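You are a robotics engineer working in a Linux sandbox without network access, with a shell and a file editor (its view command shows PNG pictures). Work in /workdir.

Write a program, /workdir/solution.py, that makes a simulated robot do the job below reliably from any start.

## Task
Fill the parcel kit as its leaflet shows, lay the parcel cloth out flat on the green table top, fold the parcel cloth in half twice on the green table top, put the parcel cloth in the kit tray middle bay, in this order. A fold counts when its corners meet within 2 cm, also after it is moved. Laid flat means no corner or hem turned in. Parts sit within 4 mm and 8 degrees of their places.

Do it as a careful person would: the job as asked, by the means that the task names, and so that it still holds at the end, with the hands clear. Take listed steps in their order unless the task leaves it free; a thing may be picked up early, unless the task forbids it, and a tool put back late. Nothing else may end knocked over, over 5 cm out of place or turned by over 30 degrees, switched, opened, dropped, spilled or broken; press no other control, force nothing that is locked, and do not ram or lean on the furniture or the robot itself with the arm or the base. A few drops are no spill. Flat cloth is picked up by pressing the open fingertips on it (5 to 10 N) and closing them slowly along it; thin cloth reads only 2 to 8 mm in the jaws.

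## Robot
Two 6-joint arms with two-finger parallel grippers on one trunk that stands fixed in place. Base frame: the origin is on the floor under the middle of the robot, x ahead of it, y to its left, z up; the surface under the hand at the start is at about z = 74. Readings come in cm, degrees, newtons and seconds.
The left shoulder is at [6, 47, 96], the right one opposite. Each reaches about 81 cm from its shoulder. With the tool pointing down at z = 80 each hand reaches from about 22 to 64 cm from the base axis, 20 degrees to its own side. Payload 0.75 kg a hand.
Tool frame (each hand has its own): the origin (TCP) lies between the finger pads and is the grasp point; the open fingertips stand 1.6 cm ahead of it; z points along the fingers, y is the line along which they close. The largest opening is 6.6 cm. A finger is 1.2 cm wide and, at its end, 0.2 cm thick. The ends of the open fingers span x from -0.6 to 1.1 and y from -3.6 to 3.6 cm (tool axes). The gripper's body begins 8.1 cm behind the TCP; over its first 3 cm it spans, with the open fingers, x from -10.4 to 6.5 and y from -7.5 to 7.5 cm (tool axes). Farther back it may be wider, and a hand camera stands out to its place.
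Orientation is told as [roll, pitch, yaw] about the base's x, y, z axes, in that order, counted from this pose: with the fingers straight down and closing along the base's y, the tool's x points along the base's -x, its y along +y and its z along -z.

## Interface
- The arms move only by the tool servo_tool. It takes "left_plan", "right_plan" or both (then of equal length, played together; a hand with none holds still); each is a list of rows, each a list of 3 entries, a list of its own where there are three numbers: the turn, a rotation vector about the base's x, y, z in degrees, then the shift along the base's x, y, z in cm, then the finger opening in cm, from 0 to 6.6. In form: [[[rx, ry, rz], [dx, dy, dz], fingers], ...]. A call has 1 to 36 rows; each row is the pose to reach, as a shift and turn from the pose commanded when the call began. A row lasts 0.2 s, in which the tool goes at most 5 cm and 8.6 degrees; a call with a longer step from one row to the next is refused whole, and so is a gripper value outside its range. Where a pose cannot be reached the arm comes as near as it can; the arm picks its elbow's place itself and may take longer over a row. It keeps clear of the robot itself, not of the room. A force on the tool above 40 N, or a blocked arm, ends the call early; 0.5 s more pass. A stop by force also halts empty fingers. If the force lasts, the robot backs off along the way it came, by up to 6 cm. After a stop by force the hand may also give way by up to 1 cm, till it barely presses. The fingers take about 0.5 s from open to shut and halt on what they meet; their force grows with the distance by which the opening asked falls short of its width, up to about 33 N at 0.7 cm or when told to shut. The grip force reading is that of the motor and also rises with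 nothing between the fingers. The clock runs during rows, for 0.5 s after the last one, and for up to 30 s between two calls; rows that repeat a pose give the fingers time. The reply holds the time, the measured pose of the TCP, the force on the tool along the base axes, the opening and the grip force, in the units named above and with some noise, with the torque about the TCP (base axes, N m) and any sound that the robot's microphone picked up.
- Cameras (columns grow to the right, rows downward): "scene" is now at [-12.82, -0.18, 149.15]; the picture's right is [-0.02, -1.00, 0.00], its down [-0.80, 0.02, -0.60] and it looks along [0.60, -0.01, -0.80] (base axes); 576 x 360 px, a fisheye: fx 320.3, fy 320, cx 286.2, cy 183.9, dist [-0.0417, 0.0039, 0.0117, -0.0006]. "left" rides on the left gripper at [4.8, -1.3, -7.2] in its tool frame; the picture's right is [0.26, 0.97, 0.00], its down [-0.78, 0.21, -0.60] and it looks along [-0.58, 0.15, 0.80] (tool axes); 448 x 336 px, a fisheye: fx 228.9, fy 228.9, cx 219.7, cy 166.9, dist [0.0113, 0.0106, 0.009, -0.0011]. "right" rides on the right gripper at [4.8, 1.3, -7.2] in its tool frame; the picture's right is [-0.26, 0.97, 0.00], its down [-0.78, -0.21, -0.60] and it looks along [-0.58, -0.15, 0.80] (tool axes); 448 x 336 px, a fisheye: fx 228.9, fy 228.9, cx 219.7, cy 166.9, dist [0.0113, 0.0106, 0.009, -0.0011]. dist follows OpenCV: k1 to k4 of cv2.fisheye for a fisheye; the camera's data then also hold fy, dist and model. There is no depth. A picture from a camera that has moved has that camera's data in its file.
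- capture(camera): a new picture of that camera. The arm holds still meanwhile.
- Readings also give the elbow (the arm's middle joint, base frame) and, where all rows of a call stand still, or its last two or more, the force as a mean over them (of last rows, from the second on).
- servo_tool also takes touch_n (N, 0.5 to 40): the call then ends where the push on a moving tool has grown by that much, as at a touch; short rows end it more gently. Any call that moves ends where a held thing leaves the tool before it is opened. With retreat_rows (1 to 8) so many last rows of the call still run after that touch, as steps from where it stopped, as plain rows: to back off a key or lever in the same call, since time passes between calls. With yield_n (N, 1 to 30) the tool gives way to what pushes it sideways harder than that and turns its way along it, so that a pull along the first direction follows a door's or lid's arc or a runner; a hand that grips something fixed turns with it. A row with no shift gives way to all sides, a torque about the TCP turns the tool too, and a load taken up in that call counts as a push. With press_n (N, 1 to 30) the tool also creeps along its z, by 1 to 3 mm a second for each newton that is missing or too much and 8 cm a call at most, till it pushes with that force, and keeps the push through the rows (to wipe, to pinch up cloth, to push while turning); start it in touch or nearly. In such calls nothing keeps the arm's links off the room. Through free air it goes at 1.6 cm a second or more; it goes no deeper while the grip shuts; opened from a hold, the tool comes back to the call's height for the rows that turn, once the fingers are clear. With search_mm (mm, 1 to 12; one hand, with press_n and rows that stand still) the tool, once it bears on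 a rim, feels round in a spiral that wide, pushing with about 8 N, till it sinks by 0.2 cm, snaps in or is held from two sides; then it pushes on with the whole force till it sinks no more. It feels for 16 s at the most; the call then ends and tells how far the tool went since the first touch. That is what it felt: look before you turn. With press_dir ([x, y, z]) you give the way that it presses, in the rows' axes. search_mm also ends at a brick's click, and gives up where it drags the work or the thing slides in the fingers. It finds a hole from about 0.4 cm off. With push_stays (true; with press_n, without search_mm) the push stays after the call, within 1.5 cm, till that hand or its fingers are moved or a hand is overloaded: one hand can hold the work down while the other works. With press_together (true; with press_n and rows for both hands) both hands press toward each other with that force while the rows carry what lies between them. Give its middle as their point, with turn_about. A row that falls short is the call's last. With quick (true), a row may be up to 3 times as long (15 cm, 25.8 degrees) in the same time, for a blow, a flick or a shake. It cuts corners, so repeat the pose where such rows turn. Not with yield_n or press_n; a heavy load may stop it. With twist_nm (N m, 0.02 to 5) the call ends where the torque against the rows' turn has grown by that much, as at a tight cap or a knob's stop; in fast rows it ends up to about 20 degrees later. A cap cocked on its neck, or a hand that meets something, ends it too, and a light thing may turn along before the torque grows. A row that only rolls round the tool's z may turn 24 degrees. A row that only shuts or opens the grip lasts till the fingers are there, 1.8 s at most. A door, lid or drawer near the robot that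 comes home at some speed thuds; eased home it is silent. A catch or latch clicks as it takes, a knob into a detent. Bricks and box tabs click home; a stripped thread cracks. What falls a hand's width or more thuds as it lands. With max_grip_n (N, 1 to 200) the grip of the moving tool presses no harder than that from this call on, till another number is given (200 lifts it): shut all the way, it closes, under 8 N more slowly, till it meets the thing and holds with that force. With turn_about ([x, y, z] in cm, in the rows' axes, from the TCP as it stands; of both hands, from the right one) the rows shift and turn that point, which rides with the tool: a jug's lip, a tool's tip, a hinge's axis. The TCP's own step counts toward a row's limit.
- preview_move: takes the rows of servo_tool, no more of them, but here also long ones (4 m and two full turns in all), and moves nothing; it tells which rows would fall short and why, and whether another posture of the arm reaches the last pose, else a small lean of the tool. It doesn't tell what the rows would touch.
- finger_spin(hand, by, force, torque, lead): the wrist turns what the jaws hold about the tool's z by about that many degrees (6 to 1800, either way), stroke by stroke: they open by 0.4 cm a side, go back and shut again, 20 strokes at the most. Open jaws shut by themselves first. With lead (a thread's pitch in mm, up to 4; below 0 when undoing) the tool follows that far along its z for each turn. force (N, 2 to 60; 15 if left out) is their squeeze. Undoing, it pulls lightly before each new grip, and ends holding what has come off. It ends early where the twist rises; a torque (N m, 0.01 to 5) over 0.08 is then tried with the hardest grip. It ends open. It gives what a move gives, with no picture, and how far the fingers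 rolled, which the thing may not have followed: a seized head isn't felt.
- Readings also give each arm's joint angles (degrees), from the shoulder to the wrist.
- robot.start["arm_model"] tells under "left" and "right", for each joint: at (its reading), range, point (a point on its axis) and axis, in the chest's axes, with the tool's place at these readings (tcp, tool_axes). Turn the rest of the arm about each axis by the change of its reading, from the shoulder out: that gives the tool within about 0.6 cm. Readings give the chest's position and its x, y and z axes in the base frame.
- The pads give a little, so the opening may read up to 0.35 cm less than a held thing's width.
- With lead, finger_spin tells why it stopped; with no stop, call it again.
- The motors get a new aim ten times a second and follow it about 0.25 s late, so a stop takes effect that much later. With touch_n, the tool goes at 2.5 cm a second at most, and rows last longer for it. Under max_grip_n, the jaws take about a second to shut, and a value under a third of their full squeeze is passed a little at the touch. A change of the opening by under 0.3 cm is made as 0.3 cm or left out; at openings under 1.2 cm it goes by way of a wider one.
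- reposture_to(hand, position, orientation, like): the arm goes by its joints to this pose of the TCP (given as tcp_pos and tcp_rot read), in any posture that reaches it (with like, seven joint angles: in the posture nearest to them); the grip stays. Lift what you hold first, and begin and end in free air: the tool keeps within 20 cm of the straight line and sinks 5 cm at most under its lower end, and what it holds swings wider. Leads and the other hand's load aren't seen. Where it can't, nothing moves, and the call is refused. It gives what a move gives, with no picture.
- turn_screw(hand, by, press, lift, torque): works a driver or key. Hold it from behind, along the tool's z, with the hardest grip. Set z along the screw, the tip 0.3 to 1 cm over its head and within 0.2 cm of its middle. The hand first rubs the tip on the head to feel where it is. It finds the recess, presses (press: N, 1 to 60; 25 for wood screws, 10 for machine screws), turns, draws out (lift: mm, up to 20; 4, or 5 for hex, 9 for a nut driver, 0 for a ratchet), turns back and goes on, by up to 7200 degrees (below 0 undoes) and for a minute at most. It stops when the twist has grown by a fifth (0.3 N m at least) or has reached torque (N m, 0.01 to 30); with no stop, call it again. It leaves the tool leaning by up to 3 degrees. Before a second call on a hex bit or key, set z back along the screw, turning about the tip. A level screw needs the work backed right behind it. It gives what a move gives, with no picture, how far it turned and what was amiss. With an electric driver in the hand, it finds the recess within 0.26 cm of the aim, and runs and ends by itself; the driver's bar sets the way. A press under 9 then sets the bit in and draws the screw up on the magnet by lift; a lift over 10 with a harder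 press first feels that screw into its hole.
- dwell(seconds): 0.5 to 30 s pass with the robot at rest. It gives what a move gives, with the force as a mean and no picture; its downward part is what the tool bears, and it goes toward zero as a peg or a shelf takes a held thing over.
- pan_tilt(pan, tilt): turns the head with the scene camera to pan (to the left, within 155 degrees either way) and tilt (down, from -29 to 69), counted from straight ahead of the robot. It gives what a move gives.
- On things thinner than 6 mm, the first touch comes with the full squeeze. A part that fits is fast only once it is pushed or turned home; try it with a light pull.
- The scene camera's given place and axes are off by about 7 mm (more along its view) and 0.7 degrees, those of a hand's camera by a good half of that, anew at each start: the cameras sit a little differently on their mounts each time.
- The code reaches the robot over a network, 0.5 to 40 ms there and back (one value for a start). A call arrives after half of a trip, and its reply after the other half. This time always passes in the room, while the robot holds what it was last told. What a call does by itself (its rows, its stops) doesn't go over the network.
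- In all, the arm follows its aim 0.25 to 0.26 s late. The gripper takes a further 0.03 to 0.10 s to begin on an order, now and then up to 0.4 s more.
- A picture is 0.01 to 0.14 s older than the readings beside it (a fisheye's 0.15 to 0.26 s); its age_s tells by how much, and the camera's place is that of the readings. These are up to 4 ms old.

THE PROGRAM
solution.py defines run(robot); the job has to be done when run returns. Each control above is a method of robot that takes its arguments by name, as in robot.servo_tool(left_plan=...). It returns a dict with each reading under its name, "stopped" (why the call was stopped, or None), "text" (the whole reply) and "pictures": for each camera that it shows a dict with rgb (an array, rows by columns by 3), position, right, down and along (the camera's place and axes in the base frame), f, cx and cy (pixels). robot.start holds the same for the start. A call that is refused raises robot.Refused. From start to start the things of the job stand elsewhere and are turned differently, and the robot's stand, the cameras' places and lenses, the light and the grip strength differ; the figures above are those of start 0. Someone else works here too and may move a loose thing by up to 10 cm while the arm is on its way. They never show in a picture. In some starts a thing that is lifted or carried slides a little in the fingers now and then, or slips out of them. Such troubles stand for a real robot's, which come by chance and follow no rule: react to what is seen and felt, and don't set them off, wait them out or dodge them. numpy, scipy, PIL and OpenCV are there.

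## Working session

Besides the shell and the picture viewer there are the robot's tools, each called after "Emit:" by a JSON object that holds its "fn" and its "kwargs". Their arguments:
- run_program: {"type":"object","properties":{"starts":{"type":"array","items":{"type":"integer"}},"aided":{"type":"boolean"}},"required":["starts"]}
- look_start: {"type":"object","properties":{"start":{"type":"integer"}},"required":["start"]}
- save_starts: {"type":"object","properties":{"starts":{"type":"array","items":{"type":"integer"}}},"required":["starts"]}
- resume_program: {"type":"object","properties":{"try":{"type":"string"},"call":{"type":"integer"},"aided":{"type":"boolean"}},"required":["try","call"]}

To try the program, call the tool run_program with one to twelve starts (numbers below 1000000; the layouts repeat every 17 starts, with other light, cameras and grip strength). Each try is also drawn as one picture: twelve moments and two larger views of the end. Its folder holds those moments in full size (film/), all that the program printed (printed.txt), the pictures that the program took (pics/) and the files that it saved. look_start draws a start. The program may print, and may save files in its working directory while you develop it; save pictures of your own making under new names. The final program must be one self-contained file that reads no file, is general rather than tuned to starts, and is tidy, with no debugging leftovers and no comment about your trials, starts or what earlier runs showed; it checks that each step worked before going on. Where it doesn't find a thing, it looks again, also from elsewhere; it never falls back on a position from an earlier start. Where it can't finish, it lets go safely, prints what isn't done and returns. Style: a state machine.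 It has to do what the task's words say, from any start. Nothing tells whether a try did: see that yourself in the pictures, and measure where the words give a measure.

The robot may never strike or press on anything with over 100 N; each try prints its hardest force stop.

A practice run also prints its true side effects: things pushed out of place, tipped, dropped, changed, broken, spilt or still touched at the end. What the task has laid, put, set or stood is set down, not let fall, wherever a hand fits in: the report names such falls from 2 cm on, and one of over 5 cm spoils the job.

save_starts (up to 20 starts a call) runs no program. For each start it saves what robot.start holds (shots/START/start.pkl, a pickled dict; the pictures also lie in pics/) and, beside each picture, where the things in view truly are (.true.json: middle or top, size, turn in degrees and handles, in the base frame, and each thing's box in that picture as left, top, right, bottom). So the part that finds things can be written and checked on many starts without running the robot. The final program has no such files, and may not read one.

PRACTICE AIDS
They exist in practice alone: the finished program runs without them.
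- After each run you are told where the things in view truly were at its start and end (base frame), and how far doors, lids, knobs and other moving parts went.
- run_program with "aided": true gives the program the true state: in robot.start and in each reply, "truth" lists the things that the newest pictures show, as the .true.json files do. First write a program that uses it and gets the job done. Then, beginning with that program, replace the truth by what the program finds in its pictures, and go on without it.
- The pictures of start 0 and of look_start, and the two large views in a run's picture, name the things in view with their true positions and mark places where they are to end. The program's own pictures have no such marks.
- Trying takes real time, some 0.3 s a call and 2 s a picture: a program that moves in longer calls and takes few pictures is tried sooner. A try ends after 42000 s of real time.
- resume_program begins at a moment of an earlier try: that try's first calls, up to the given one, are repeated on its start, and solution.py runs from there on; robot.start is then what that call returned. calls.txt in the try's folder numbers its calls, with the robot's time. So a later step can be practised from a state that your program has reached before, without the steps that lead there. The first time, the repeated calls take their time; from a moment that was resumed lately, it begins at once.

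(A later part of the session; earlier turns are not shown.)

```bash
cd /workdir && cat src/f_kit.py
```

```text
# ---------------------------------------------------------------- filling the kit

class Slot:
    """A place for a shape in a host, whose top is the rim of that place."""

    def __init__(self, shape, host, place):
        self.shape, self.host, self.place, self.thing = shape, host, place, None
        self.spins = np.arange(0, 360, 180 if isinstance(shape, Block) else 90 if shape.sides == 4 else 15)

    @property
    def T(self):
        return self.host.T @ pose(self.place)


def wide(shape):
    return min(OPEN, shape.width + 2.2)


def holds(arm, shape):
    return -shape.give < arm.width - shape.width < 0.35


def grasps(shape, T):
    """Tool poses that hold a shape lying or standing at T, their costs, and a label for how it sits in the hand."""
    if isinstance(shape, Block):
        along, yaw, pitch = mesh(np.arange(-8, 9, 2), (0, 180), (-40, -25, -12, 0, 12, 25, 35)).T
        poses = pose(along[:, None] * X, tool(yaw, pitch))
        poses[:, 2, 3] = (-1.1 if T[2, 3] > shape.top + 0.2 else -1.7) - lowest_tip(poses)
        return T @ poses, np.abs(along) / 3 + np.abs(pitch - 5) / 40, np.arange(len(poses))
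    if T[2, 2] > 0.9:
        yaws = heading(T[:, 0]) + np.arange(0, 360, 90 if shape.sides == 4 else 15)
        yaw, pitch = mesh(yaws, (-75, -60, -52, -45, -37, -30, -15, 0, 15, 30, 45)).T
        poses = pose(apply(T, shape.grip * Z), tool(yaw, pitch)) @ pose((-0.2, 0, -0.3))
        return poses, (pitch / 30) ** 2 + 0.3 * (pitch < 0) + 2.5 * (pitch > 20), pitch
    height, yaw, pitch, roll = mesh((shape.grip - 0.7, shape.length / 2 + 0.5), heading(T[:, 2]) + np.array([0, 180]),
                                    (-60, -45, -35, -20, 0, 20, 35), (0, -12, 12, -24, 24)).T
    poses = pose(apply(T, height[:, None] * Z), tool(yaw, 0, roll) @ turn(1, pitch)) @ pose((-0.2, 0, -0.7))
    surface = T[2, 3] - shape.profile[0, 1]
    sunk = np.maximum(0, surface + 0.25 - lowest_tip(poses, 0.8 * wide(shape)))
    poses[:, :3, 3] += sunk[:, None] * (Z + np.tan(np.radians(roll))[:, None] * -turn(2, yaw)[..., 1])
    costs = np.abs(pitch) / 90 + (shape.grip - height) / 8 + (roll / 12) ** 2
    return poses, costs, 1000 * height + yaw + pitch / 1000


def gripped(shape, held):
    """The pose in the hand once the fingers have squared it up."""
    axis = held[:3, 0 if isinstance(shape, Block) else 2]
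    R = swing(axis, unit(axis * (1, 0, 1))) @ held[:3, :3]
    if isinstance(shape, Block):
        R = swing(R[:, 1], np.sign(R[1, 1]) * Y) @ R
    elif shape.sides == 4:
        R = R @ turn(2, wrap(heading(R[1]), 90))
    return pose(pos(held) * (1, 0, 1), R)


def carried(shape, before, after):
    """The level move that takes a shape from one pose to the other, or None if it is a large one."""
    if abs(before[2, 2] - after[2, 2]) > 0.3 or abs(before[2, 3] - after[2, 3]) > 0.6:
        return None
    if isinstance(shape, Block):
        centre, spin = np.zeros(3), wrap(heading(after[:, 0]) - heading(before[:, 0]), 180)
    elif before[2, 2] < 0.9:
        centre = shape.length / 2 * Z
        spin = wrap(heading(after[:, 2]) - heading(before[:, 2]), 180 if shape.reversible else 360)
    else:
        centre, spin = np.zeros(3), wrap(heading(after[:, 0]) - heading(before[:, 0]), 90) * (shape.sides == 4)
    a, b = apply(before, centre), apply(after, centre)
    return pose(b, turn(2, spin)) @ pose(-a) if norm(b - a) < 1.5 and abs(spin) < 20 else None


class Kit:
    """Takes the blocks and parts and seats them, in the leaflet's order."""

    def __init__(self, rig, finder):
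        self.rig, self.finder = rig, finder
        self.shunned = []
        self.slots = [Slot(shape, finder.tray, (0, side * TRAY.SIDE_BAY, TRAY.FLOOR + 4))
                      for shape, side in ((BLACK, 1), (PINK, -1))]
        for shape, block, holes in ((REEL, finder.black, (0, 3)), (BOTTLE, finder.black, (1, 2)),
                                    (CANDLE, finder.pink, (0, 4)), (WAX, finder.pink, (1, 3)), (SEAL, finder.pink, (2,))):
            self.slots += [Slot(shape, block, (block.shape.holes[k][0], 0, -4)) for k in holes]

    @property
    def slot(self):
        return next((slot for slot in self.slots if not slot.thing), None)

    # ------------------------------------------------------------ planning

    def picks(self, arm, thing):
        """The best (cost, tool pose, pose in the hand) for each way to hold the thing, cheapest first."""
        shape, best = thing.shape, {}
        variants = [thing.T]
        if not thing.standing and shape.reversible:
            variants.append(thing.T @ pose(shape.length * Z, turn(0, 180)))
        for k, T in enumerate(variants):
            poses, costs, labels = grasps(shape, T)
            costs = costs + self.rig.effort(arm, poses, backed(poses, 7), wide(shape), [thing])
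            for n in np.argsort(costs)[:np.isfinite(costs).sum()]:
                if (k, labels[n]) not in best:
                    best[k, labels[n]] = costs[n], poses[n], gripped(shape, inv(poses[n]) @ T)
        return sorted(best.values(), key=lambda entry: entry[0])

    def seat_pose(self, held, spins):
        poses = self.slot.T @ pose(R=turn(2, spins)) @ inv(held)
        poses[..., 2, 3] += np.maximum(0.05, self.slot.host.T[2, 3] + 0.25 - lowest_tip(poses))
        return poses

    def seating(self, helds):
        """For each pose in the right hand, the cost and the spin of the best way to seat it."""
        slot = self.slot
        poses = self.seat_pose(np.array(helds)[:, None], slot.spins).reshape(-1, 4, 4)
        costs = self.rig.effort(self.rig.right, poses, shifted(poses, 7 * Z), min(OPEN, slot.shape.width + 1.0),
                            [slot.host, self.finder.tray])
        costs = (costs + 20 * (poses[:, 2, 2] > -0.75)).reshape(len(helds), -1)
        return costs.min(1), slot.spins[costs.argmin(1)]

    def free_spots(self, thing):
        """Spots on the table for a thing, their costs and the room around them, best first."""
        finder = self.finder
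        spots = mesh(np.arange(24, 58, 1.5), np.arange(-45, 45, 1.5))
        others = [t for t in self.rig.things if t.T is not None and t is not thing]
        room = np.min([t.distance(on_table(spots, 1.0)) - 1.5 * (t is finder.cloth) for t in others]
                      + [norm(spots - spot) - 2 for spot in self.shunned]
                      + [TRAY.beside(finder.tray.T, spots), spots[:, 0] - finder.front + 3], 0)
        reach = norm(spots - self.rig.right.shoulder[:2])
        costs = (np.maximum(0, reach - 55) / 4 + 3 * (reach > 68) + np.maximum(0, 7 - room) ** 2 / 8
                 + np.maximum(0, 29 - spots[:, 0]) / 6 + norm(spots - thing.middle[:2]) / 100)
        if thing.shape is not self.slot.shape:
            costs += 5 * (norm(spots - thing.middle[:2]) < 10)
        order = np.argsort(np.where(room > 2.8, costs, np.inf))[:(room > 2.8).sum()]
        return spots[order], costs[order], room[order]

    def staging(self, arm, thing, held, free):
        """The cost and the thing's pose for the best free spot from which the right hand can take it."""
        shape, (spots, costs, room) = thing.shape, free
        postures = [(0, 2.8, pose(4 * Z))] if isinstance(shape, Block) else [
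            (0, 2.8, np.eye(4)), (8, 6.5, shifted(shape.lying((0, 0), 0), -TABLE * Z))]
        for extra, need, posture in postures:
            grasp = posture @ inv(held)
            if grasp[2, 2] > -0.2 or lowest_tip(grasp) < -0.4:
                continue
            roomy = np.flatnonzero(room > need)
            for batch in (roomy[:12], roomy[12:80:2], roomy[80::4]):
                index, spins = mesh(batch, np.arange(0, 360, 15)).T
                places = pose(on_table(spots[index]), turn(2, spins))
                able = np.flatnonzero(arm.ik(places @ grasp)[1] > 4)
                if isinstance(shape, Block):
                    able = able[self.finder.vacant(apply(places[able] @ posture, shape.skin)[..., :2], thing)]
                able = able[::1 + len(able) // 150]
                poses = places[able] @ grasp
                total = costs[index[able]] + self.rig.effort(arm, poses, backed(poses, 7), wide(shape), [thing])
                if np.isfinite(total).any():
                    return extra + total.min(), places[able[total.argmin()]] @ posture
        return np.inf, None

    def handover(self, block, left_ways):
        """The best (cost, left way, block's pose in the air, pose in the right hand) for passing a block on."""
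        left, right = self.rig.arms
        poses, costs, _ = grasps(block.shape, np.eye(4))
        costs = costs + self.seating(inv(poses))[0]
        x, y, z, yaw = mesh((33, 29, 38), (0, -5, 5), (93, 97), np.arange(0, 360, 22.5)).T
        stages = pose(np.c_[x, y, z], turn(2, yaw))
        takers = [(costs[k], poses[k], right.hand(poses[k]), right.ik(stages @ poses[k])[1] > 1)
                  for k in np.argsort(costs)[:np.isfinite(costs).sum()]]
        givers = [(way, left.hand(inv(way[2])), left.ik(stages @ inv(way[2]))[1] > 1) for way in left_ways]
        pairs = sorted(itertools.product(givers, takers), key=lambda pair: pair[0][0][0] + pair[1][0])
        for (way, left_hand, left_able), (cost, taking, right_hand, right_able) in pairs:
            giving, near = inv(way[2]), stages[left_able & right_able]
            if not len(near) or norm(pos(giving) - pos(taking)) < 5 or apart(left_hand, right_hand) < 2.5:
                continue
            efforts = sum(self.rig.effort(arm, near @ T, backed(near @ T, 8), OPEN, [block])
                          for arm, T in ((left, giving), (right, taking)))
            for k in np.argsort(efforts)[:4]:
                if np.isfinite(efforts[k]) and apart(left.balls(near[k] @ giving, OPEN),
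                                                     right.balls(near[k] @ taking, OPEN)) > 2.2:
                    return way[0] + cost + efforts[k], way, near[k], inv(taking)
        return np.inf, None, None, None

    def plan(self, thing):
        """The cheapest (cost, arm, tool pose, next state) with which to take a thing."""
        left, right = self.rig.arms
        wanted = thing.shape is self.slot.shape
        detour = 4 * thing.standing + 6 * thing.handled
        ways = {right: self.picks(right, thing)}
        plans = [(np.inf, None, None, None)]
        if wanted and thing.standing and ways[right]:
            extras = self.seating([held for _, _, held in ways[right]])[0]
            plans += [(cost + extra, right, T, "seat") for (cost, T, _), extra in zip(ways[right], extras)]
        best = min(plans, key=lambda p: p[0])
        if best[0] < max(detour, 1):
            return best
        ways[left] = self.picks(left, thing)
        if wanted and isinstance(thing.shape, Block):
            cost, way, _, _ = self.handover(thing, ways[left])
            if cost + 2 < best[0]:
                best = (cost + 2, left, way[1], "pass on")
            detour += 20
        free = self.free_spots(thing)
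        for cost, T, held, arm in sorted((way + (arm,) for arm in ways for way in ways[arm]), key=lambda w: w[0])[:40]:
            if cost + detour + 0.5 < best[0]:
                total = cost + detour + self.staging(arm, thing, held, free)[0]
                best = min(best, (total, arm, T, "set down"), key=lambda p: p[0])
        return best

    def choose(self):
        """The thing to take next and its plan: one for the next slot, or else one that stands in its way."""
        loose = [t for t in self.finder.loose([self.finder.black, self.finder.pink] + self.finder.parts)
                 if t.T is not None]
        wanted = sorted((t for t in loose if t.shape is self.slot.shape),
                        key=lambda t: norm(t.middle - self.rig.right.shoulder) + 30 * (not t.standing))
        if not wanted:
            raise Retry(f"no {self.slot.shape.name} is in sight")
        neighbours = sorted((t for t in loose if t not in wanted), key=lambda t: t.distance(wanted[0].middle))
        for thing in wanted + neighbours[:3]:
            plan = self.plan(thing)
            log('plan', thing.shape.name, thing.T, plan[0], plan[1] and plan[1].name, plan[2:])  # DBG
            if plan[1]:
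                return thing, plan
        raise Retry(f"no hand can get at the {self.slot.shape.name}")

    # ------------------------------------------------------------ taking

    def spot(self, thing, view):
        """Measures where a thing on the table is now."""
        if isinstance(thing.shape, Part):
            return self.finder.track(thing, [view])
        return self.finder.find_block(thing, view)

    def take(self):
        """Picks up the next thing; tells what is to be done with it."""
        rig = self.rig
        thing, (_, arm, grasp, errand) = self.choose()
        shape = thing.shape
        rig.park(rig.other(arm))
        arm.grip = wide(shape)
        rig.go(arm, backed(grasp, 7))
        for _ in range(3):
            before, view = thing.T, rig.picture(arm)
            if not self.spot(thing, view):
                snap('lost', view, [(shape, before)])  # DBG
                self.finder.lose(thing)
                raise Retry(f"the {shape.name} is not where it was")
            log('spot', shape.name, thing.T, pos(thing.T) - pos(before), dbg.truth(thing), 'grasp', grasp)  # DBG
            snap('spot', view, [(shape, thing.T)])  # DBG
            self.finder.refresh(view)
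            change = carried(shape, before, thing.T)
            if change is None:
                return "take"
            grasp = change @ grasp
            if norm(apply(change, thing.middle) - thing.middle) < 0.6:
                break
        if not np.isfinite(self.rig.effort(arm, grasp[None], backed(grasp, 4)[None], wide(shape), [thing])[0]):
            return "take"
        rig.slide(arm, backed(grasp, 4), grasp, step=2.0)
        self.grip(arm, thing)
        rig.slide(arm, shifted(arm.tcp, 5 * Z), step=2.0)
        self.inspect(arm)
        return errand

    def grip(self, arm, thing):
        self.rig.fingers({arm: 0}, thing.shape.squeeze)
        log('grip', thing.shape.name, arm.width, thing.shape.width, arm.force)  # DBG
        if not holds(arm, thing.shape):
            width = arm.width
            self.let_go(arm, wide(thing.shape))
            if isinstance(thing.shape, Part):
                self.finder.lose(thing)
            raise Retry(f"the fingers shut to {width} cm, not on the {thing.shape.name}")
        T = thing.T
        if not thing.standing and thing.shape.reversible and apply(inv(T), pos(arm.tcp))[2] < thing.shape.length / 2:
            T = T @ pose(thing.shape.length * Z, turn(0, 180))
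        arm.load = thing
        arm.held = arm.taken = gripped(thing.shape, inv(arm.tcp) @ T)

    def let_go(self, arm, opening, away=7):
        self.rig.fingers({arm: opening})
        arm.load = None
        self.rig.slide(arm, backed(arm.tcp, away), step=2.0)

    @staticmethod
    def block_in_hand(arm, view):
        """The best fit of the held block, and whether it shows that the block has slid."""
        shape, tcp = arm.load.shape.squashed(arm.width), arm.tcp
        starts = [tcp @ pose((x, 0, z), turn(1, tilt)) @ arm.taken
                  for x, z, tilt in ((0, 0, 0), (0, 0.6, 0), (0, 0, 6), (0, 0, -6), (0.7, 0, 0), (-0.7, 0, 0))]
        firm = Fit([view], shape, starts[0], (1, 1, 1, 0.2, 0.1, 0.1), (5, 3, 2), tcp, 1.0)
        loose = max((Fit([view], shape, start, (2, 4, 1.5, 0.5, 0.15, 0.4), (8, 5, 3, 2), tcp) for start in starts),
                    key=lambda fit: fit.count)
        log('inspect', shape.name, [(f.count, round(f.quality, 2), (pos(f.T) - pos(starts[0])) @ tcp[:3, :3], rotvec(f.T[:3, :3] @ starts[0][:3, :3].T) @ tcp[:3, :3]) for f in (firm, loose)])  # DBG
        return (loose, True) if loose.quality > max(0.35, firm.quality + 0.13) else (firm, False)

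    @staticmethod
    def part_in_hand(arm, view):
        """The best fit of the held part, and whether it shows that the part has slid."""
        shape, tcp = arm.load.shape, arm.tcp
        T, middle, spin = tcp @ arm.taken, shape.length / 2 * Z, 3 if shape.sides == 4 else 0.01
        frame = pose(pos(tcp), np.array([np.cross(tcp[:3, 1], T[:3, 2]), tcp[:3, 1], T[:3, 2]]).T)
        x, z, tilt = mesh(np.linspace(-1.2, 1.2, 9), np.linspace(-3, 2, 15), np.linspace(-36, 36, 19)).T
        poses = tcp @ pose(np.c_[x, 0 * x, z], turn(1, tilt)) @ arm.taken
        scores = shape.rate([view], poses) - 0.02 * (np.abs(x) + np.abs(z) + np.abs(tilt) / 15)
        starts = [T]
        for _ in range(4):
            k = scores.argmax()
            starts.append(poses[k])
            scores[(np.abs(z - z[k]) < 0.8) & (np.abs(tilt - tilt[k]) < 9)] = -np.inf

        def value(fit):
            change = norm(apply(fit.T, middle) - apply(T, middle)) + norm(rotvec(fit.T[:3, :3] @ T[:3, :3].T)) / 10
            return fit.quality + 0.3 * shape.rate([view], fit.T[None])[0] - 0.03 * change

        firm = Fit([view], shape, T, (0.7, 1.0, spin, 0.12, 0.1, 0.03), (7, 4, 2), frame)
        loose = max((Fit([view], shape, start, (0.7, 4, spin, 0.25, 0.1, 0.5), (8, 5, 3, 2), frame) for start in starts),
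                    key=value)
        log('inspect', shape.name, [(f.count, round(f.quality, 2), value(f), (pos(f.T) - pos(T)) @ tcp[:3, :3], rotvec(f.T[:3, :3] @ T[:3, :3].T) @ tcp[:3, :3]) for f in (firm, loose)])  # DBG
        return (loose, True) if loose.quality > 0.33 and value(loose) > value(firm) + 0.25 else (firm, False)

    def inspect(self, arm):
        """Measures how the load sits in the fingers; gives the view, with the load hidden."""
        thing, tcp = arm.load, arm.tcp
        if not holds(arm, thing.shape):
            raise Retry(f"the {thing.shape.name} has left the fingers")
        view = self.rig.picture(arm)
        T = tcp @ arm.taken  # DBG
        fit, slid = (self.block_in_hand if isinstance(thing.shape, Block) else self.part_in_hand)(arm, view)
        if slid:
            arm.taken = inv(tcp) @ fit.T
        arm.held = inv(tcp) @ fit.T if fit.quality > 0.25 else arm.taken
        arm.verified, thing.T = fit.quality > 0.33, tcp @ arm.held
        log('   held', slid, dbg.truth(thing))  # DBG
        snap('inspect', view, [(thing.shape, T), (thing.shape, thing.T)]); keep('inspect%04d' % dbg.STATE['n'], (view.rgb, view.lens, view.frame, view.hidden, view.reference, tcp, T, thing.shape.name, arm.width))  # DBG
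        view.hide(apply(thing.T, thing.shape.skin), 5)
        return view

    # ------------------------------------------------------------ passing on

    def pass_block(self):
        rig, (left, right) = self.rig, self.rig.arms
        block = left.load
        _, _, stage, held = self.handover(block, [(0, None, left.held)])
        if stage is None:
            raise Retry("the hands cannot meet on the block")
        rig.go(left, stage @ inv(left.held))
        self.inspect(left)
        right.grip = OPEN
        rig.go(right, backed(block.T @ inv(held), 7))
        view = rig.picture(right)
        fit = Fit([view], block.shape.squashed(left.width), block.T, (1, 1, 1, 0.3, 0.3, 0.2), (8, 5, 3, 2), trust=1.0)
        log('pass', fit.count, fit.quality, block.T, fit.T); snap('pass', view, [(block.shape.squashed(left.width), fit.T)])  # DBG
        if not holds(left, block.shape):
            raise Retry(f"the {block.shape.name} has left the fingers")
        block.T = fit.T if fit.quality > 0.35 else block.T
        grasp = block.T @ inv(held)
        rig.slide(right, backed(grasp, 3), grasp, step=1.5)
        self.grip(right, block)
        self.let_go(left, OPEN, 8)
        rig.park(left)

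    def set_down(self, arm):
        rig, thing = self.rig, arm.load
        _, target = self.staging(arm, thing, arm.held, self.free_spots(thing))
        if target is None:
            raise Retry(f"no free spot for the {thing.shape.name}")
        rig.go(arm, shifted(target @ inv(arm.held), 3 * Z))
        view = self.inspect(arm)
        ground = on_table(around(Thing(thing.shape, target).middle, 2.4, 0.4))
        cloth = sample(view.share("cloth", "white", "tinted"), view.pixel(ground))[view.sees(ground)] > 0.5
        log('ground', cloth.sum(), len(cloth))  # DBG
        if cloth.sum() > 0.3 * len(cloth) + 5:
            self.shunned.append(ground.mean(0)[:2])
            raise Retry(f"the spot for the {thing.shape.name} is not bare")
        goal = target @ inv(arm.held)
        goal = shifted(goal, max(0, TABLE + 0.1 - lowest_tip(goal)) * Z)
        rig.slide(arm, shifted(goal, 1.0 * Z), step=2.0)
        rig.slide(arm, goal, step=0.6, free=False)
        log('set down', target, pos(arm.tcp) - pos(goal), arm.force, goal)  # DBG
        thing.T = target
        thing.handled += thing.standing
        self.let_go(arm, wide(thing.shape))

    def abandon(self, arm):
        """Gets rid of the load: on a free spot, or else straight down on whatever is below."""
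        try:
            self.set_down(arm)
        except Retry:
            if arm.load:
                drop = apply(arm.tcp @ arm.held, arm.load.shape.skin)[:, 2].min() - TABLE
                self.rig.follow({arm: self.rig.way(arm, [shifted(arm.tcp, -drop * Z)], 1.0)}, free=False, touch_n=6)
                self.let_go(arm, wide(arm.load.shape))

    # ------------------------------------------------------------ seating

    def sight_host(self, arm):
        """Measures the load, and the place of what it goes into; tells whether that was found at rest."""
        host = self.slot.host
        view = self.inspect(arm)
        view.floor = host.T[2, 3] - 0.5
        for other in self.rig.things:
            if other.placed and isinstance(other.shape, Part):
                view.hide(apply(other.T, other.shape.skin * (1.15, 1.15, 1)), 2)
        fit = Fit([view], host.shape, host.T, (0.3, 0.3, 0.7, 0.2, 0.2, 0.08), (6, 4, 2))
        log('host', fit.count, fit.quality, pos(fit.T) - pos(host.T), rotvec(fit.T[:3, :3] @ host.T[:3, :3].T), dbg.truth(host)); snap('host', view, [(host.shape, fit.T)])  # DBG
        if fit.quality < 0.3:
            fit = self.finder.find_slab(host, view, 3, (0.3, 0.3, 1.5, 0.5, 0.5, 0.08), least=0.3)
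        if not fit:
            raise Retry(f"the {host.shape.name} is not where it was")
        moved = norm(pos(fit.T)[:2] - pos(host.T)[:2])
        self.finder.lay(host, fit.T)
        return moved < 0.7

    def over(self, arm, spin, height):
        """The tool pose with the load's lowest point so high above the rim."""
        T = self.seat_pose(arm.held, spin)
        return shifted(T, (self.slot.host.T[2, 3] + height - apply(T @ arm.held, self.slot.shape.skin)[:, 2].min()) * Z)

    def vantage(self, arm, view, T):
        """A tool pose near T at which the load and the fingers, as this view has them, hide little of the tray's rim."""
        tray, view = self.finder.tray, copy.copy(view)
        points, along, _ = TRAY.edges(tray.T, view.eye)
        crosswise = np.abs(along @ tray.T[:3, 1]) > 0.7
        shifts = mesh((0, -4, 4), (0, -4, 4, -7, 7), (0, 3, 6))
        poses = shifted(T, shifts)
        costs = norm(shifts) / 25 + self.rig.effort(arm, poses, poses, arm.width, [])
        gaps = np.min([self.rig.clearance(arm, shifted(poses, -share * shifts * (1, 1, 0)), loaded=True)
                       for share in (0, 0.33, 0.66)], 0)
        costs += 10 * np.maximum(0, 1.5 - gaps)
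        for k, own in enumerate(poses):
            view.frame = own @ arm.mount
            seen = view.sees(points) & (norm(points - pos(self.slot.T)) < 22)
            costs[k] += 8 / (1 + seen[crosswise].sum()) + 15 / (1 + seen[~crosswise].sum())
        log('vantage', shifts[costs.argmin()], costs.min(), costs[0])  # DBG
        return poses[costs.argmin()]

    def sink_in(self, arm, spin):
        """Lowers a part straight into its hole; tells whether it went in. A stop on the rim tells where its foot is."""
        self.rig.slide(arm, self.over(arm, spin, 0.45), step=1.5)
        self.rig.settle(arm, self.over(arm, spin, 0.45), pos(arm.held))
        if all(self.lower(arm, self.over(arm, spin, -depth)) for depth in (0.7, 1.5, 2.4)):
            return self.lower(arm, self.seat_pose(arm.held, spin), 0.8)
        depth = (self.over(arm, spin, 0) - arm.tcp)[2, 3]
        if not -0.3 < depth < 0.55:
            arm.taken = arm.held = arm.held @ pose((depth - 0.15) * Z)
        return False

    def tip_in(self, arm, spin):
        """Lowers one end of a block into its bay and against the end wall, then the other; tells whether it is in."""
        rig, home = self.rig, self.slot.T @ pose(R=turn(2, spin))

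        def tipped(end, past, height, tilt):
            edge = pose((end * arm.load.shape.half[0], 0, -4))
            return home @ edge @ pose((end * past, 0, height - TRAY.FLOOR), turn(1, end * tilt)) @ inv(arm.held @ edge)

        end = max((1, -1), key=lambda e: arm.ik(tipped(e, -0.7, -1.2, 6))[1])
        level = self.over(arm, spin, 0)
        level[2, 3] = arm.tcp[2, 3]
        rig.slide(arm, level, tipped(end, -0.7, 2.0, 6), tipped(end, -0.7, 0.6, 6), step=1.5)
        rig.settle(arm, tipped(end, -0.7, 0.6, 6), pos(arm.held), 0.12)
        if not self.lower(arm, tipped(end, -0.7, -1.2, 6)):
            return False
        rig.slide(arm, tipped(end, 0.45, -1.2, 6), tipped(end, 0.45, -1.2, 0), step=0.45, free=False)
        if not self.lower(arm, shifted(self.seat_pose(arm.held, spin), 0.15 * end * home[:3, 0])):
            return False
        self.inspect(arm)
        return abs(arm.load.T[2, 0]) < 0.05 and arm.load.T[2, 3] < home[2, 3] + 1.2

    def seat(self):
        rig, arm, slot = self.rig, self.rig.right, self.slot
        thing, block = arm.load, isinstance(slot.shape, Block)
        view = self.inspect(arm) if block else None
        (cost,), (spin,) = self.seating([arm.held])
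        if not np.isfinite(cost):
            raise Retry(f"the {slot.shape.name} sits badly in the hand")
        for attempt in range(4):
            above = self.over(arm, spin, 3.0)
            if block:
                above = self.vantage(arm, view, above)
            if attempt:
                rig.slide(arm, shifted(arm.tcp, (above - arm.tcp)[2, 3] * Z), above, step=1.5)
            else:
                rig.go(arm, above)
            steady = self.sight_host(arm)
            if attempt and not block and not arm.verified:
                raise Retry(f"the {slot.shape.name} is not seen well in the fingers")
            if steady and (self.tip_in if block else self.sink_in)(arm, spin):
                break
        else:
            raise Retry(f"the {slot.shape.name} does not go in")
        thing.T = slot.T @ pose(R=turn(2, spin))
        rig.fingers({arm: slot.shape.width + 1.0})
        arm.load = None
        if block:
            self.press(arm, thing)
        rig.slide(arm, shifted(arm.tcp, 6 * Z), step=2.0)
        if not self.shows(thing, rig.picture(arm)):
            if not block:
                self.finder.lose(thing)
            raise Retry(f"the {slot.shape.name} is not seen in its place")
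        thing.placed, slot.thing = True, thing
        log('seated', slot.shape.name, dbg.truth(thing))  # DBG

    def lower(self, arm, goal, within=0.35):
        """Lowers the tool; tells whether it got there."""
        stopped = self.rig.follow({arm: self.rig.way(arm, [goal], 0.8)}, free=False)
        log('lower', pos(arm.tcp) - pos(goal), arm.force, arm.width)  # DBG
        return not stopped and arm.tcp[2, 3] - goal[2, 3] < within

    def press(self, arm, block):
        """Pushes a block down with a fingertip on each side of its top."""
        touching = shifted(arm.tcp, (block.T[2, 3] - lowest_tip(arm.tcp)) * Z)
        self.rig.slide(arm, shifted(touching, 3 * Z), step=2.0)
        self.rig.fingers({arm: 4.0})
        self.lower(arm, shifted(touching, -0.3 * Z))

    def shows(self, thing, view):
        """Whether this view shows the thing in the next slot."""
        shape = thing.shape
        view.floor = self.slot.host.T[2, 3]
        if isinstance(shape, Block):
            found = self.finder.find_block(thing, view, 3)
            log('shows', found, thing.T, self.slot.T); snap('shows', view, [(shape, thing.T)])  # DBG
            return found and thing.T[2, 2] > 0.9995 and norm((pos(thing.T) - pos(self.slot.T)) * (1, 1, 3)) < 1.5
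        value = shape.score(view, pos(thing.T)[None], thing.T[None, :3, 2])[0][0]
        log('shows', shape.name, value, Fit([view], shape, thing.T, (1, 1, 3, 0.15, 0.15, 0.1), (5, 3, 2)).quality); snap('shows', view, [(shape, thing.T)])  # DBG
        return value > 0.2

    def check_slot(self):
        """Looks whether a thing that was lost at the next slot sits in it after all."""
        rig, slot, finder = self.rig, self.slot, self.finder
        thing = next((t for t in finder.loose(rig.things) if t.shape is slot.shape
                      and (t.T is None or isinstance(t.shape, Block))), None)
        last = None if thing is None else finder.trace if thing.T is None else pos(thing.T)
        if last is not None and norm((last - pos(slot.T))[:2]) < 3:
            for pitch in (0, 25):
                goal = rig.viewpoint(rig.right, pos(slot.T) + 4 * Z, 22, pitches=(pitch, pitch - 10))
                if goal is not None and not slot.thing:
                    rig.go(rig.right, goal)
                    thing.T = slot.T
                    if self.shows(thing, rig.picture(rig.right)):
                        thing.placed, slot.thing = True, thing
                    elif isinstance(thing.shape, Part):
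                        thing.T = None
```

```bash
cd /workdir && cat src/z_job.py; for s in 44 48; do echo == $s; grep -v "^\[.*\] \(path\|go\|picture\)" runs/015_start$s/printed.txt | head -30; done
```

```text
# ---------------------------------------------------------------- the job

class Job:
    """The state machine. Each state gives the name of the next one."""

    PATIENCE = {"kit": 20, "cloth": 46}

    def __init__(self, robot):
        self.rig = Rig(robot)
        self.finder = Finder(self.rig)
        self.kit = Kit(self.rig, self.finder)
        self.cloth = Cloth(self.rig, self.finder)
        self.calibrated = False
        self.views = []

    @property
    def carrier(self):
        return next((arm for arm in self.rig.arms[::-1] if arm.load), None)

    @property
    def progress(self):
        return sum(slot.thing is not None for slot in self.kit.slots) + self.cloth.stage

    def wake(self):
        rig = self.rig
        rig.call("pan_tilt", pan=-3, tilt=52)
        rig.must({arm: arm.line(arm.tcp, pose(pos(arm.tcp) * (0, 1, 0) + (28, 0, 106), DOWN)) for arm in rig.arms})
        rig.park(*rig.arms)
        return "calibrate"

    def calibrate(self):
        self.finder.overview()
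        snap('scene', self.finder.scene)  # DBG
        self.views = self.finder.calibrate()
        self.calibrated = True
        return "survey"

    def survey(self):
        self.finder.look_around(self.views)
        for t in self.finder.parts: log(t.shape.name, t.T, dbg.truth(t) if t.T is not None else '')  # DBG
        self.views = []
        return "take"

    def take(self):
        return self.kit.take() if self.kit.slot else "inspect"

    def pass_on(self):
        self.kit.pass_block()
        return "seat"

    def set_down(self):
        self.kit.set_down(self.carrier)
        return "take"

    def seat(self):
        self.kit.seat()
        return "take"

    def inspect(self):
        return self.cloth.inspect()

    def spread(self):
        return self.cloth.spread()

    def fetch(self):
        return self.cloth.fetch()

    def fold(self):
        return self.cloth.fold()

    def stow(self):
        return self.cloth.stow()

    def check(self):
        return self.cloth.check()

    def regain(self):
        """Lays down whatever of the cloth the hands still hold."""
        self.cloth.put_down()
        return "inspect"

    def recover(self):
        """Frees the hands, looks at everything anew, and goes back to the step that is due."""
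        rig, finder, kit = self.rig, self.finder, self.kit
        for arm in rig.arms[::-1]:
            if arm.load and not holds(arm, arm.load.shape):
                if rig.other(arm).load is None:
                    arm.load.T = arm.tcp @ arm.held
                    finder.lose(arm.load)
                arm.load = None
        if rig.left.load and rig.right.load:
            kit.let_go(rig.left, OPEN, 8)
        for arm in rig.arms:
            if not arm.load and arm.grip < 1:
                rig.fingers({arm: OPEN})
            rig.rise(arm)
        if not self.calibrated:
            rig.park(*rig.arms)
            return "calibrate"
        if not self.carrier:
            kit.check_slot()
        rig.park(*rig.arms)
        tray = finder.tray.T
        finder.refresh(finder.overview())
        snap('recover', finder.scene)  # DBG
        if not self.carrier:
            finder.look_around([finder.scene], (False, True), finder.trace)
            return "take"
        moved = norm(pos(finder.tray.T) - pos(tray)) > 1
        return "seat" if moved and self.carrier is rig.right and self.carrier.load.standing else "set down"

    def give_up(self):
        """Puts down what the hands hold, and tells what is left to do."""
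        left = [f"the {slot.shape.name} is not in its place" for slot in self.kit.slots if not slot.thing]
        print("Not done:", "; ".join(left + list(Cloth.DUTIES[self.cloth.stage:])))
        for arm in self.rig.arms[::-1]:
            if arm.load:
                self.kit.abandon(arm)
        if not self.kit.slot:
            self.cloth.put_down()
        return "finish"

    def finish(self):
        for arm in self.rig.arms:
            self.rig.rise(arm)
        self.rig.park(*self.rig.arms)
        return "done"

    STATES = {"wake": wake, "calibrate": calibrate, "survey": survey, "take": take, "pass on": pass_on,
              "set down": set_down, "seat": seat, "recover": recover, "inspect": inspect, "spread": spread,
              "fetch": fetch, "fold": fold, "stow": stow, "check": check, "regain": regain,
              "give up": give_up, "finish": finish}

    def run(self, state="wake"):
        best, idle = self.progress, 0
        while state != "done":
            dbg.mark(self, state, globals())  # DBG
            try:
                state = self.STATES[state](self)
            except Retry as problem:
                print(f"{state}: {problem}")
                log('RETRY', problem)  # DBG
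                state = {"give up": "finish", "finish": "done"}.get(state, "recover" if self.kit.slot else "regain")
            best, idle = max(best, self.progress), 0 if self.progress > best else idle + 1
            if idle >= self.PATIENCE["kit" if self.kit.slot else "cloth"] and state not in ("finish", "done"):
                state = "give up"


def run(robot):
    if (again := dbg.resumed(robot, globals())): return again[0].run(again[1])  # DBG
    Job(robot).run()
== 44
take: a move was stopped: stopped in row 5 (right hand): the held thing left the tool; the commanded pose is now the measured one
Not done: the wax stick is not in its place; the parcel seal is not in its place; the cloth is not laid flat; its first fold is not made; its second fold is not made; it is not in the middle bay
kit skipped
the cloth is not flat yet: it measures 24.0 by 24.2 cm
the cloth is not flat yet: it measures 29.2 by 38.7 cm
the cloth is not flat yet: it measures 31.3 by 41.3 cm
spread: a move was stopped: stopped in row 9 (left hand): the held thing left the tool; the commanded pose is now the measured one
the cloth is not flat yet: it measures 31.0 by 41.3 cm
the cloth is not flat yet: it measures 31.5 by 41.4 cm
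the cloth is not flat yet: it measures 31.7 by 41.4 cm
Not done: the cloth is not laid flat; its first fold is not made; its second fold is not made; it is not in the middle bay
== 48
take: no gum bottle is in sight
take: the gum bottle is not where it was
take: no gum bottle is in sight
take: no gum bottle is in sight
take: no gum bottle is in sight
take: no gum bottle is in sight
take: no gum bottle is in sight
Not done: the gum bottle is not in its place; the candle is not in its place; the candle is not in its place; the wax stick is not in its place; the wax stick is not in its place; the parcel seal is not in its place; the cloth is not laid flat; its first fold is not made; its second fold is not made; it is not in the middle bay
kit skipped
the cloth is not flat yet: it measures 23.9 by 19.4 cm
the cloth is not flat yet: it measures 23.2 by 50.5 cm
the cloth is not flat yet: it measures 22.9 by 51.7 cm
the cloth is not flat yet: it measures 20.8 by 44.8 cm
spread: the hands cannot carry the cloth that way
the cloth is not flat yet: it measures 14.8 by 43.4 cm
the cloth is not flat yet: it measures 20.4 by 48.8 cm
Not done: the cloth is not laid flat; its first fold is not made; its second fold is not made; it is not in the middle bay
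```

```bash
cd /workdir && grep -n "RETRY" runs/015_start44/log.txt | head -3; awk '/RETRY/{f=1} f' runs/015_start44/log.txt | grep -v "^\[[0-9 ]*\] \(call\|way\|route\)" | cut -c1-230 | head -48
```

```text
323:[288 532] RETRY a move was stopped: stopped in row 5 (right hand): the held thing left the tool; the commanded pose is now the measured one
438:[435 772] RETRY a move was stopped: stopped in row 9 (left hand): the held thing left the tool; the commanded pose is now the measured one
[288 532] RETRY a move was stopped: stopped in row 5 (right hand): the held thing left the tool; the commanded pose is now the measured one
[288 532] STATE recover CHECKPOINT 288 23.76 -14.88 532.30
[292 540] slab kit tray 72 0.25 P(33.34 -37.65 76.81|x 0.6|z 0.002 -0.002 1.000)
[292 540] survey ((parcel seal 0.57 (28.80 -14.90)) (parcel seal 0.46 (27.20 -14.40)) (parcel seal 0.42 (25.40 -13.50)) (parcel seal 0.29 (36.80 -17.70)) (parcel seal 0.27 (54.50 15.20)) (parcel seal 0.24 (33.40 -26.20)) (parcel s
[292 540] did recover min 37.11
[292 540] STATE take CHECKPOINT 292 23.76 -58.59 539.90
[292 540] plan wax stick P(20.32 -1.67 74.80|x -55.0|z -0.238 0.971 -0.000) inf None (None None)
[292 540] plan parcel seal P(28.93 -14.90 74.00|x -0.0|z -0.000 -0.000 1.000) 16.18 right (P(29.03 -14.73 80.90|x -120.0|z 0.000 0.000 -1.000) set down)
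[294 545] track parcel seal 0.49 ((0.68 (28.70 -14.30) 1.00))
[294 545] spot parcel seal P(28.56 -14.61 74.00|x -0.0|z 0.000 -0.000 1.000) [-0.37  0.29  0.  ] mine-true [-0.14  0.39  0.  ] true [28.7, -15.0, 78.2] yaw 12.0 tilt 0 grasp P(29.03 -14.73 80.90|x -120.0|z 0.000 0.000 -1.000)
[296 550] grip parcel seal 2.31 2.38 [ 0.1 -0.8  0.9]
[298 552] inspect parcel seal ((23 0.53 0.68 [ 0.13 -0.04 -0.02] [-0.9   1.07 -0.  ]) (27 0.64 0.78 [ 0.2  -0.   -0.35] [-0.08 -0.3  -0.  ]))
[298 552]    held False mine-true [-0.02  0.26 -0.04] true [28.7, -15.3, 82.9] yaw 12.0 tilt 1
[298 552] did take min 37.50
[298 552] STATE set down CHECKPOINT 298 23.76 -14.71 551.60
[300 554] inspect parcel seal ((26 0.59 0.72 [ 0.13 -0.05 -0.02] [-0.65  1.18 -0.  ]) (26 0.63 0.76 [ 0.18 -0.02 -0.26] [-0.08  0.21 -0.  ]))
[300 554]    held False mine-true [ 0.03  0.32 -0.06] true [30.2, -4.8, 81.2] yaw 12.0 tilt 1
[300 554] ground 0 60
[302 557] set down P(30.00 -4.50 74.00|x 0.0|z 0.000 0.000 1.000) [ 0.07 -0.01  0.21] [0.1 1.7 1.8] P(29.99 -4.27 80.78|x -120.0|z 0.019 0.011 -1.000)
[304 560] did set down min 37.77
[304 560] STATE take CHECKPOINT 304 23.76 -4.46 559.70
[304 560] plan wax stick P(20.32 -1.67 74.80|x -55.0|z -0.238 0.971 -0.000) inf None (None None)
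[304 560] plan parcel seal P(30.00 -4.50 74.00|x 0.0|z 0.000 0.000 1.000) 22.14 right (P(30.10 -4.33 80.90|x -120.0|z 0.000 0.000 -1.000) set down)
[306 561] track parcel seal 0.62 ((0.67 (30.20 -4.30) 1.00))
[306 561] spot parcel seal P(30.03 -4.59 74.00|x -0.0|z -0.000 0.000 1.000) [ 0.03 -0.09 -0.  ] mine-true [-0.07  0.21 -0.  ] true [30.1, -4.8, 78.2] yaw 12.0 tilt 0 grasp P(30.10 -4.33 80.90|x -120.0|z 0.000 0.000 -1.000)
[308 566] grip parcel seal 2.31 2.38 [0.5 0.6 2.1]
[310 568] inspect parcel seal ((24 0.53 0.65 [-0.04  0.01 -0.03] [-1.03  1.05 -0.  ]) (27 0.63 0.75 [ 0.    0.03 -0.23] [-0.74 -0.02 -0.  ]))
[310 568]    held False mine-true [-0.01  0.29 -0.05] true [30.3, -4.9, 83.2] yaw 12.0 tilt 1
[310 568] did take min 38.04
[310 568] STATE set down CHECKPOINT 310 23.76 -4.53 567.60
[312 570] inspect parcel seal ((26 0.58 0.71 [-0.03  0.   -0.03] [-1.26  1.06 -0.01]) (26 0.62 0.74 [ 0.01  0.03 -0.27] [-0.61 -0.15 -0.  ]))
[312 570]    held False mine-true [-0.01  0.31 -0.02] true [30.0, -15.5, 81.0] yaw 12.0 tilt 1
[312 570] ground 0 51
[314 573] set down P(30.00 -15.00 74.00|x 0.0|z 0.000 0.000 1.000) [0.08 0.09 0.04] [1.3 2.1 3.9] P(29.83 -15.02 80.44|x -119.9|z 0.026 0.001 -1.000)
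[316 576] did set down min 38.34
[316 576] STATE take CHECKPOINT 316 23.76 -14.86 576.20
[316 576] plan wax stick P(20.32 -1.67 74.80|x -55.0|z -0.238 0.971 -0.000) inf None (None None)
[316 576] plan parcel seal P(30.00 -15.00 74.00|x 0.0|z 0.000 0.000 1.000) 28.14 right (P(30.10 -14.83 80.90|x -120.0|z 0.000 0.000 -1.000) set down)
[318 578] track parcel seal 0.61 ((0.68 (30.20 -14.80) 1.00))
[318 578] spot parcel seal P(30.01 -14.96 74.00|x -0.0|z 0.000 0.000 1.000) [0.01 0.04 0.  ] mine-true [-0.09  0.24  0.  ] true [30.1, -15.2, 78.2] yaw 12.0 tilt 0 grasp P(30.10 -14.83 80.90|x -120.0|z 0.000 0.000 -1.000)
[320 582] grip parcel seal 2.31 2.38 [0.1 1.5 4.5]
[322 584] inspect parcel seal ((21 0.50 0.64 [-0.06 -0.07 -0.02] [-0.53  0.71 -0.  ]) (24 0.59 0.73 [-0.03 -0.08 -0.15] [-0.19  0.22 -0.01]))
[322 584]    held False mine-true [ 0.04  0.31 -0.02] true [30.2, -15.1, 83.3] yaw 12.0 tilt 0
[322 584] did take min 38.63
[322 584] STATE set down CHECKPOINT 322 23.76 -14.65 584.10
[324 586] inspect parcel seal ((25 0.60 0.73 [-0.06 -0.09 -0.02] [-0.08  0.99 -0.  ]) (25 0.61 0.75 [-0.03 -0.08 -0.14] [0.05 0.42 0.  ]))
[324 586]    held False mine-true [0.01 0.39 0.  ] true [30.2, -4.9, 81.3] yaw 12.0 tilt 1
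[324 586] ground 0 60
```

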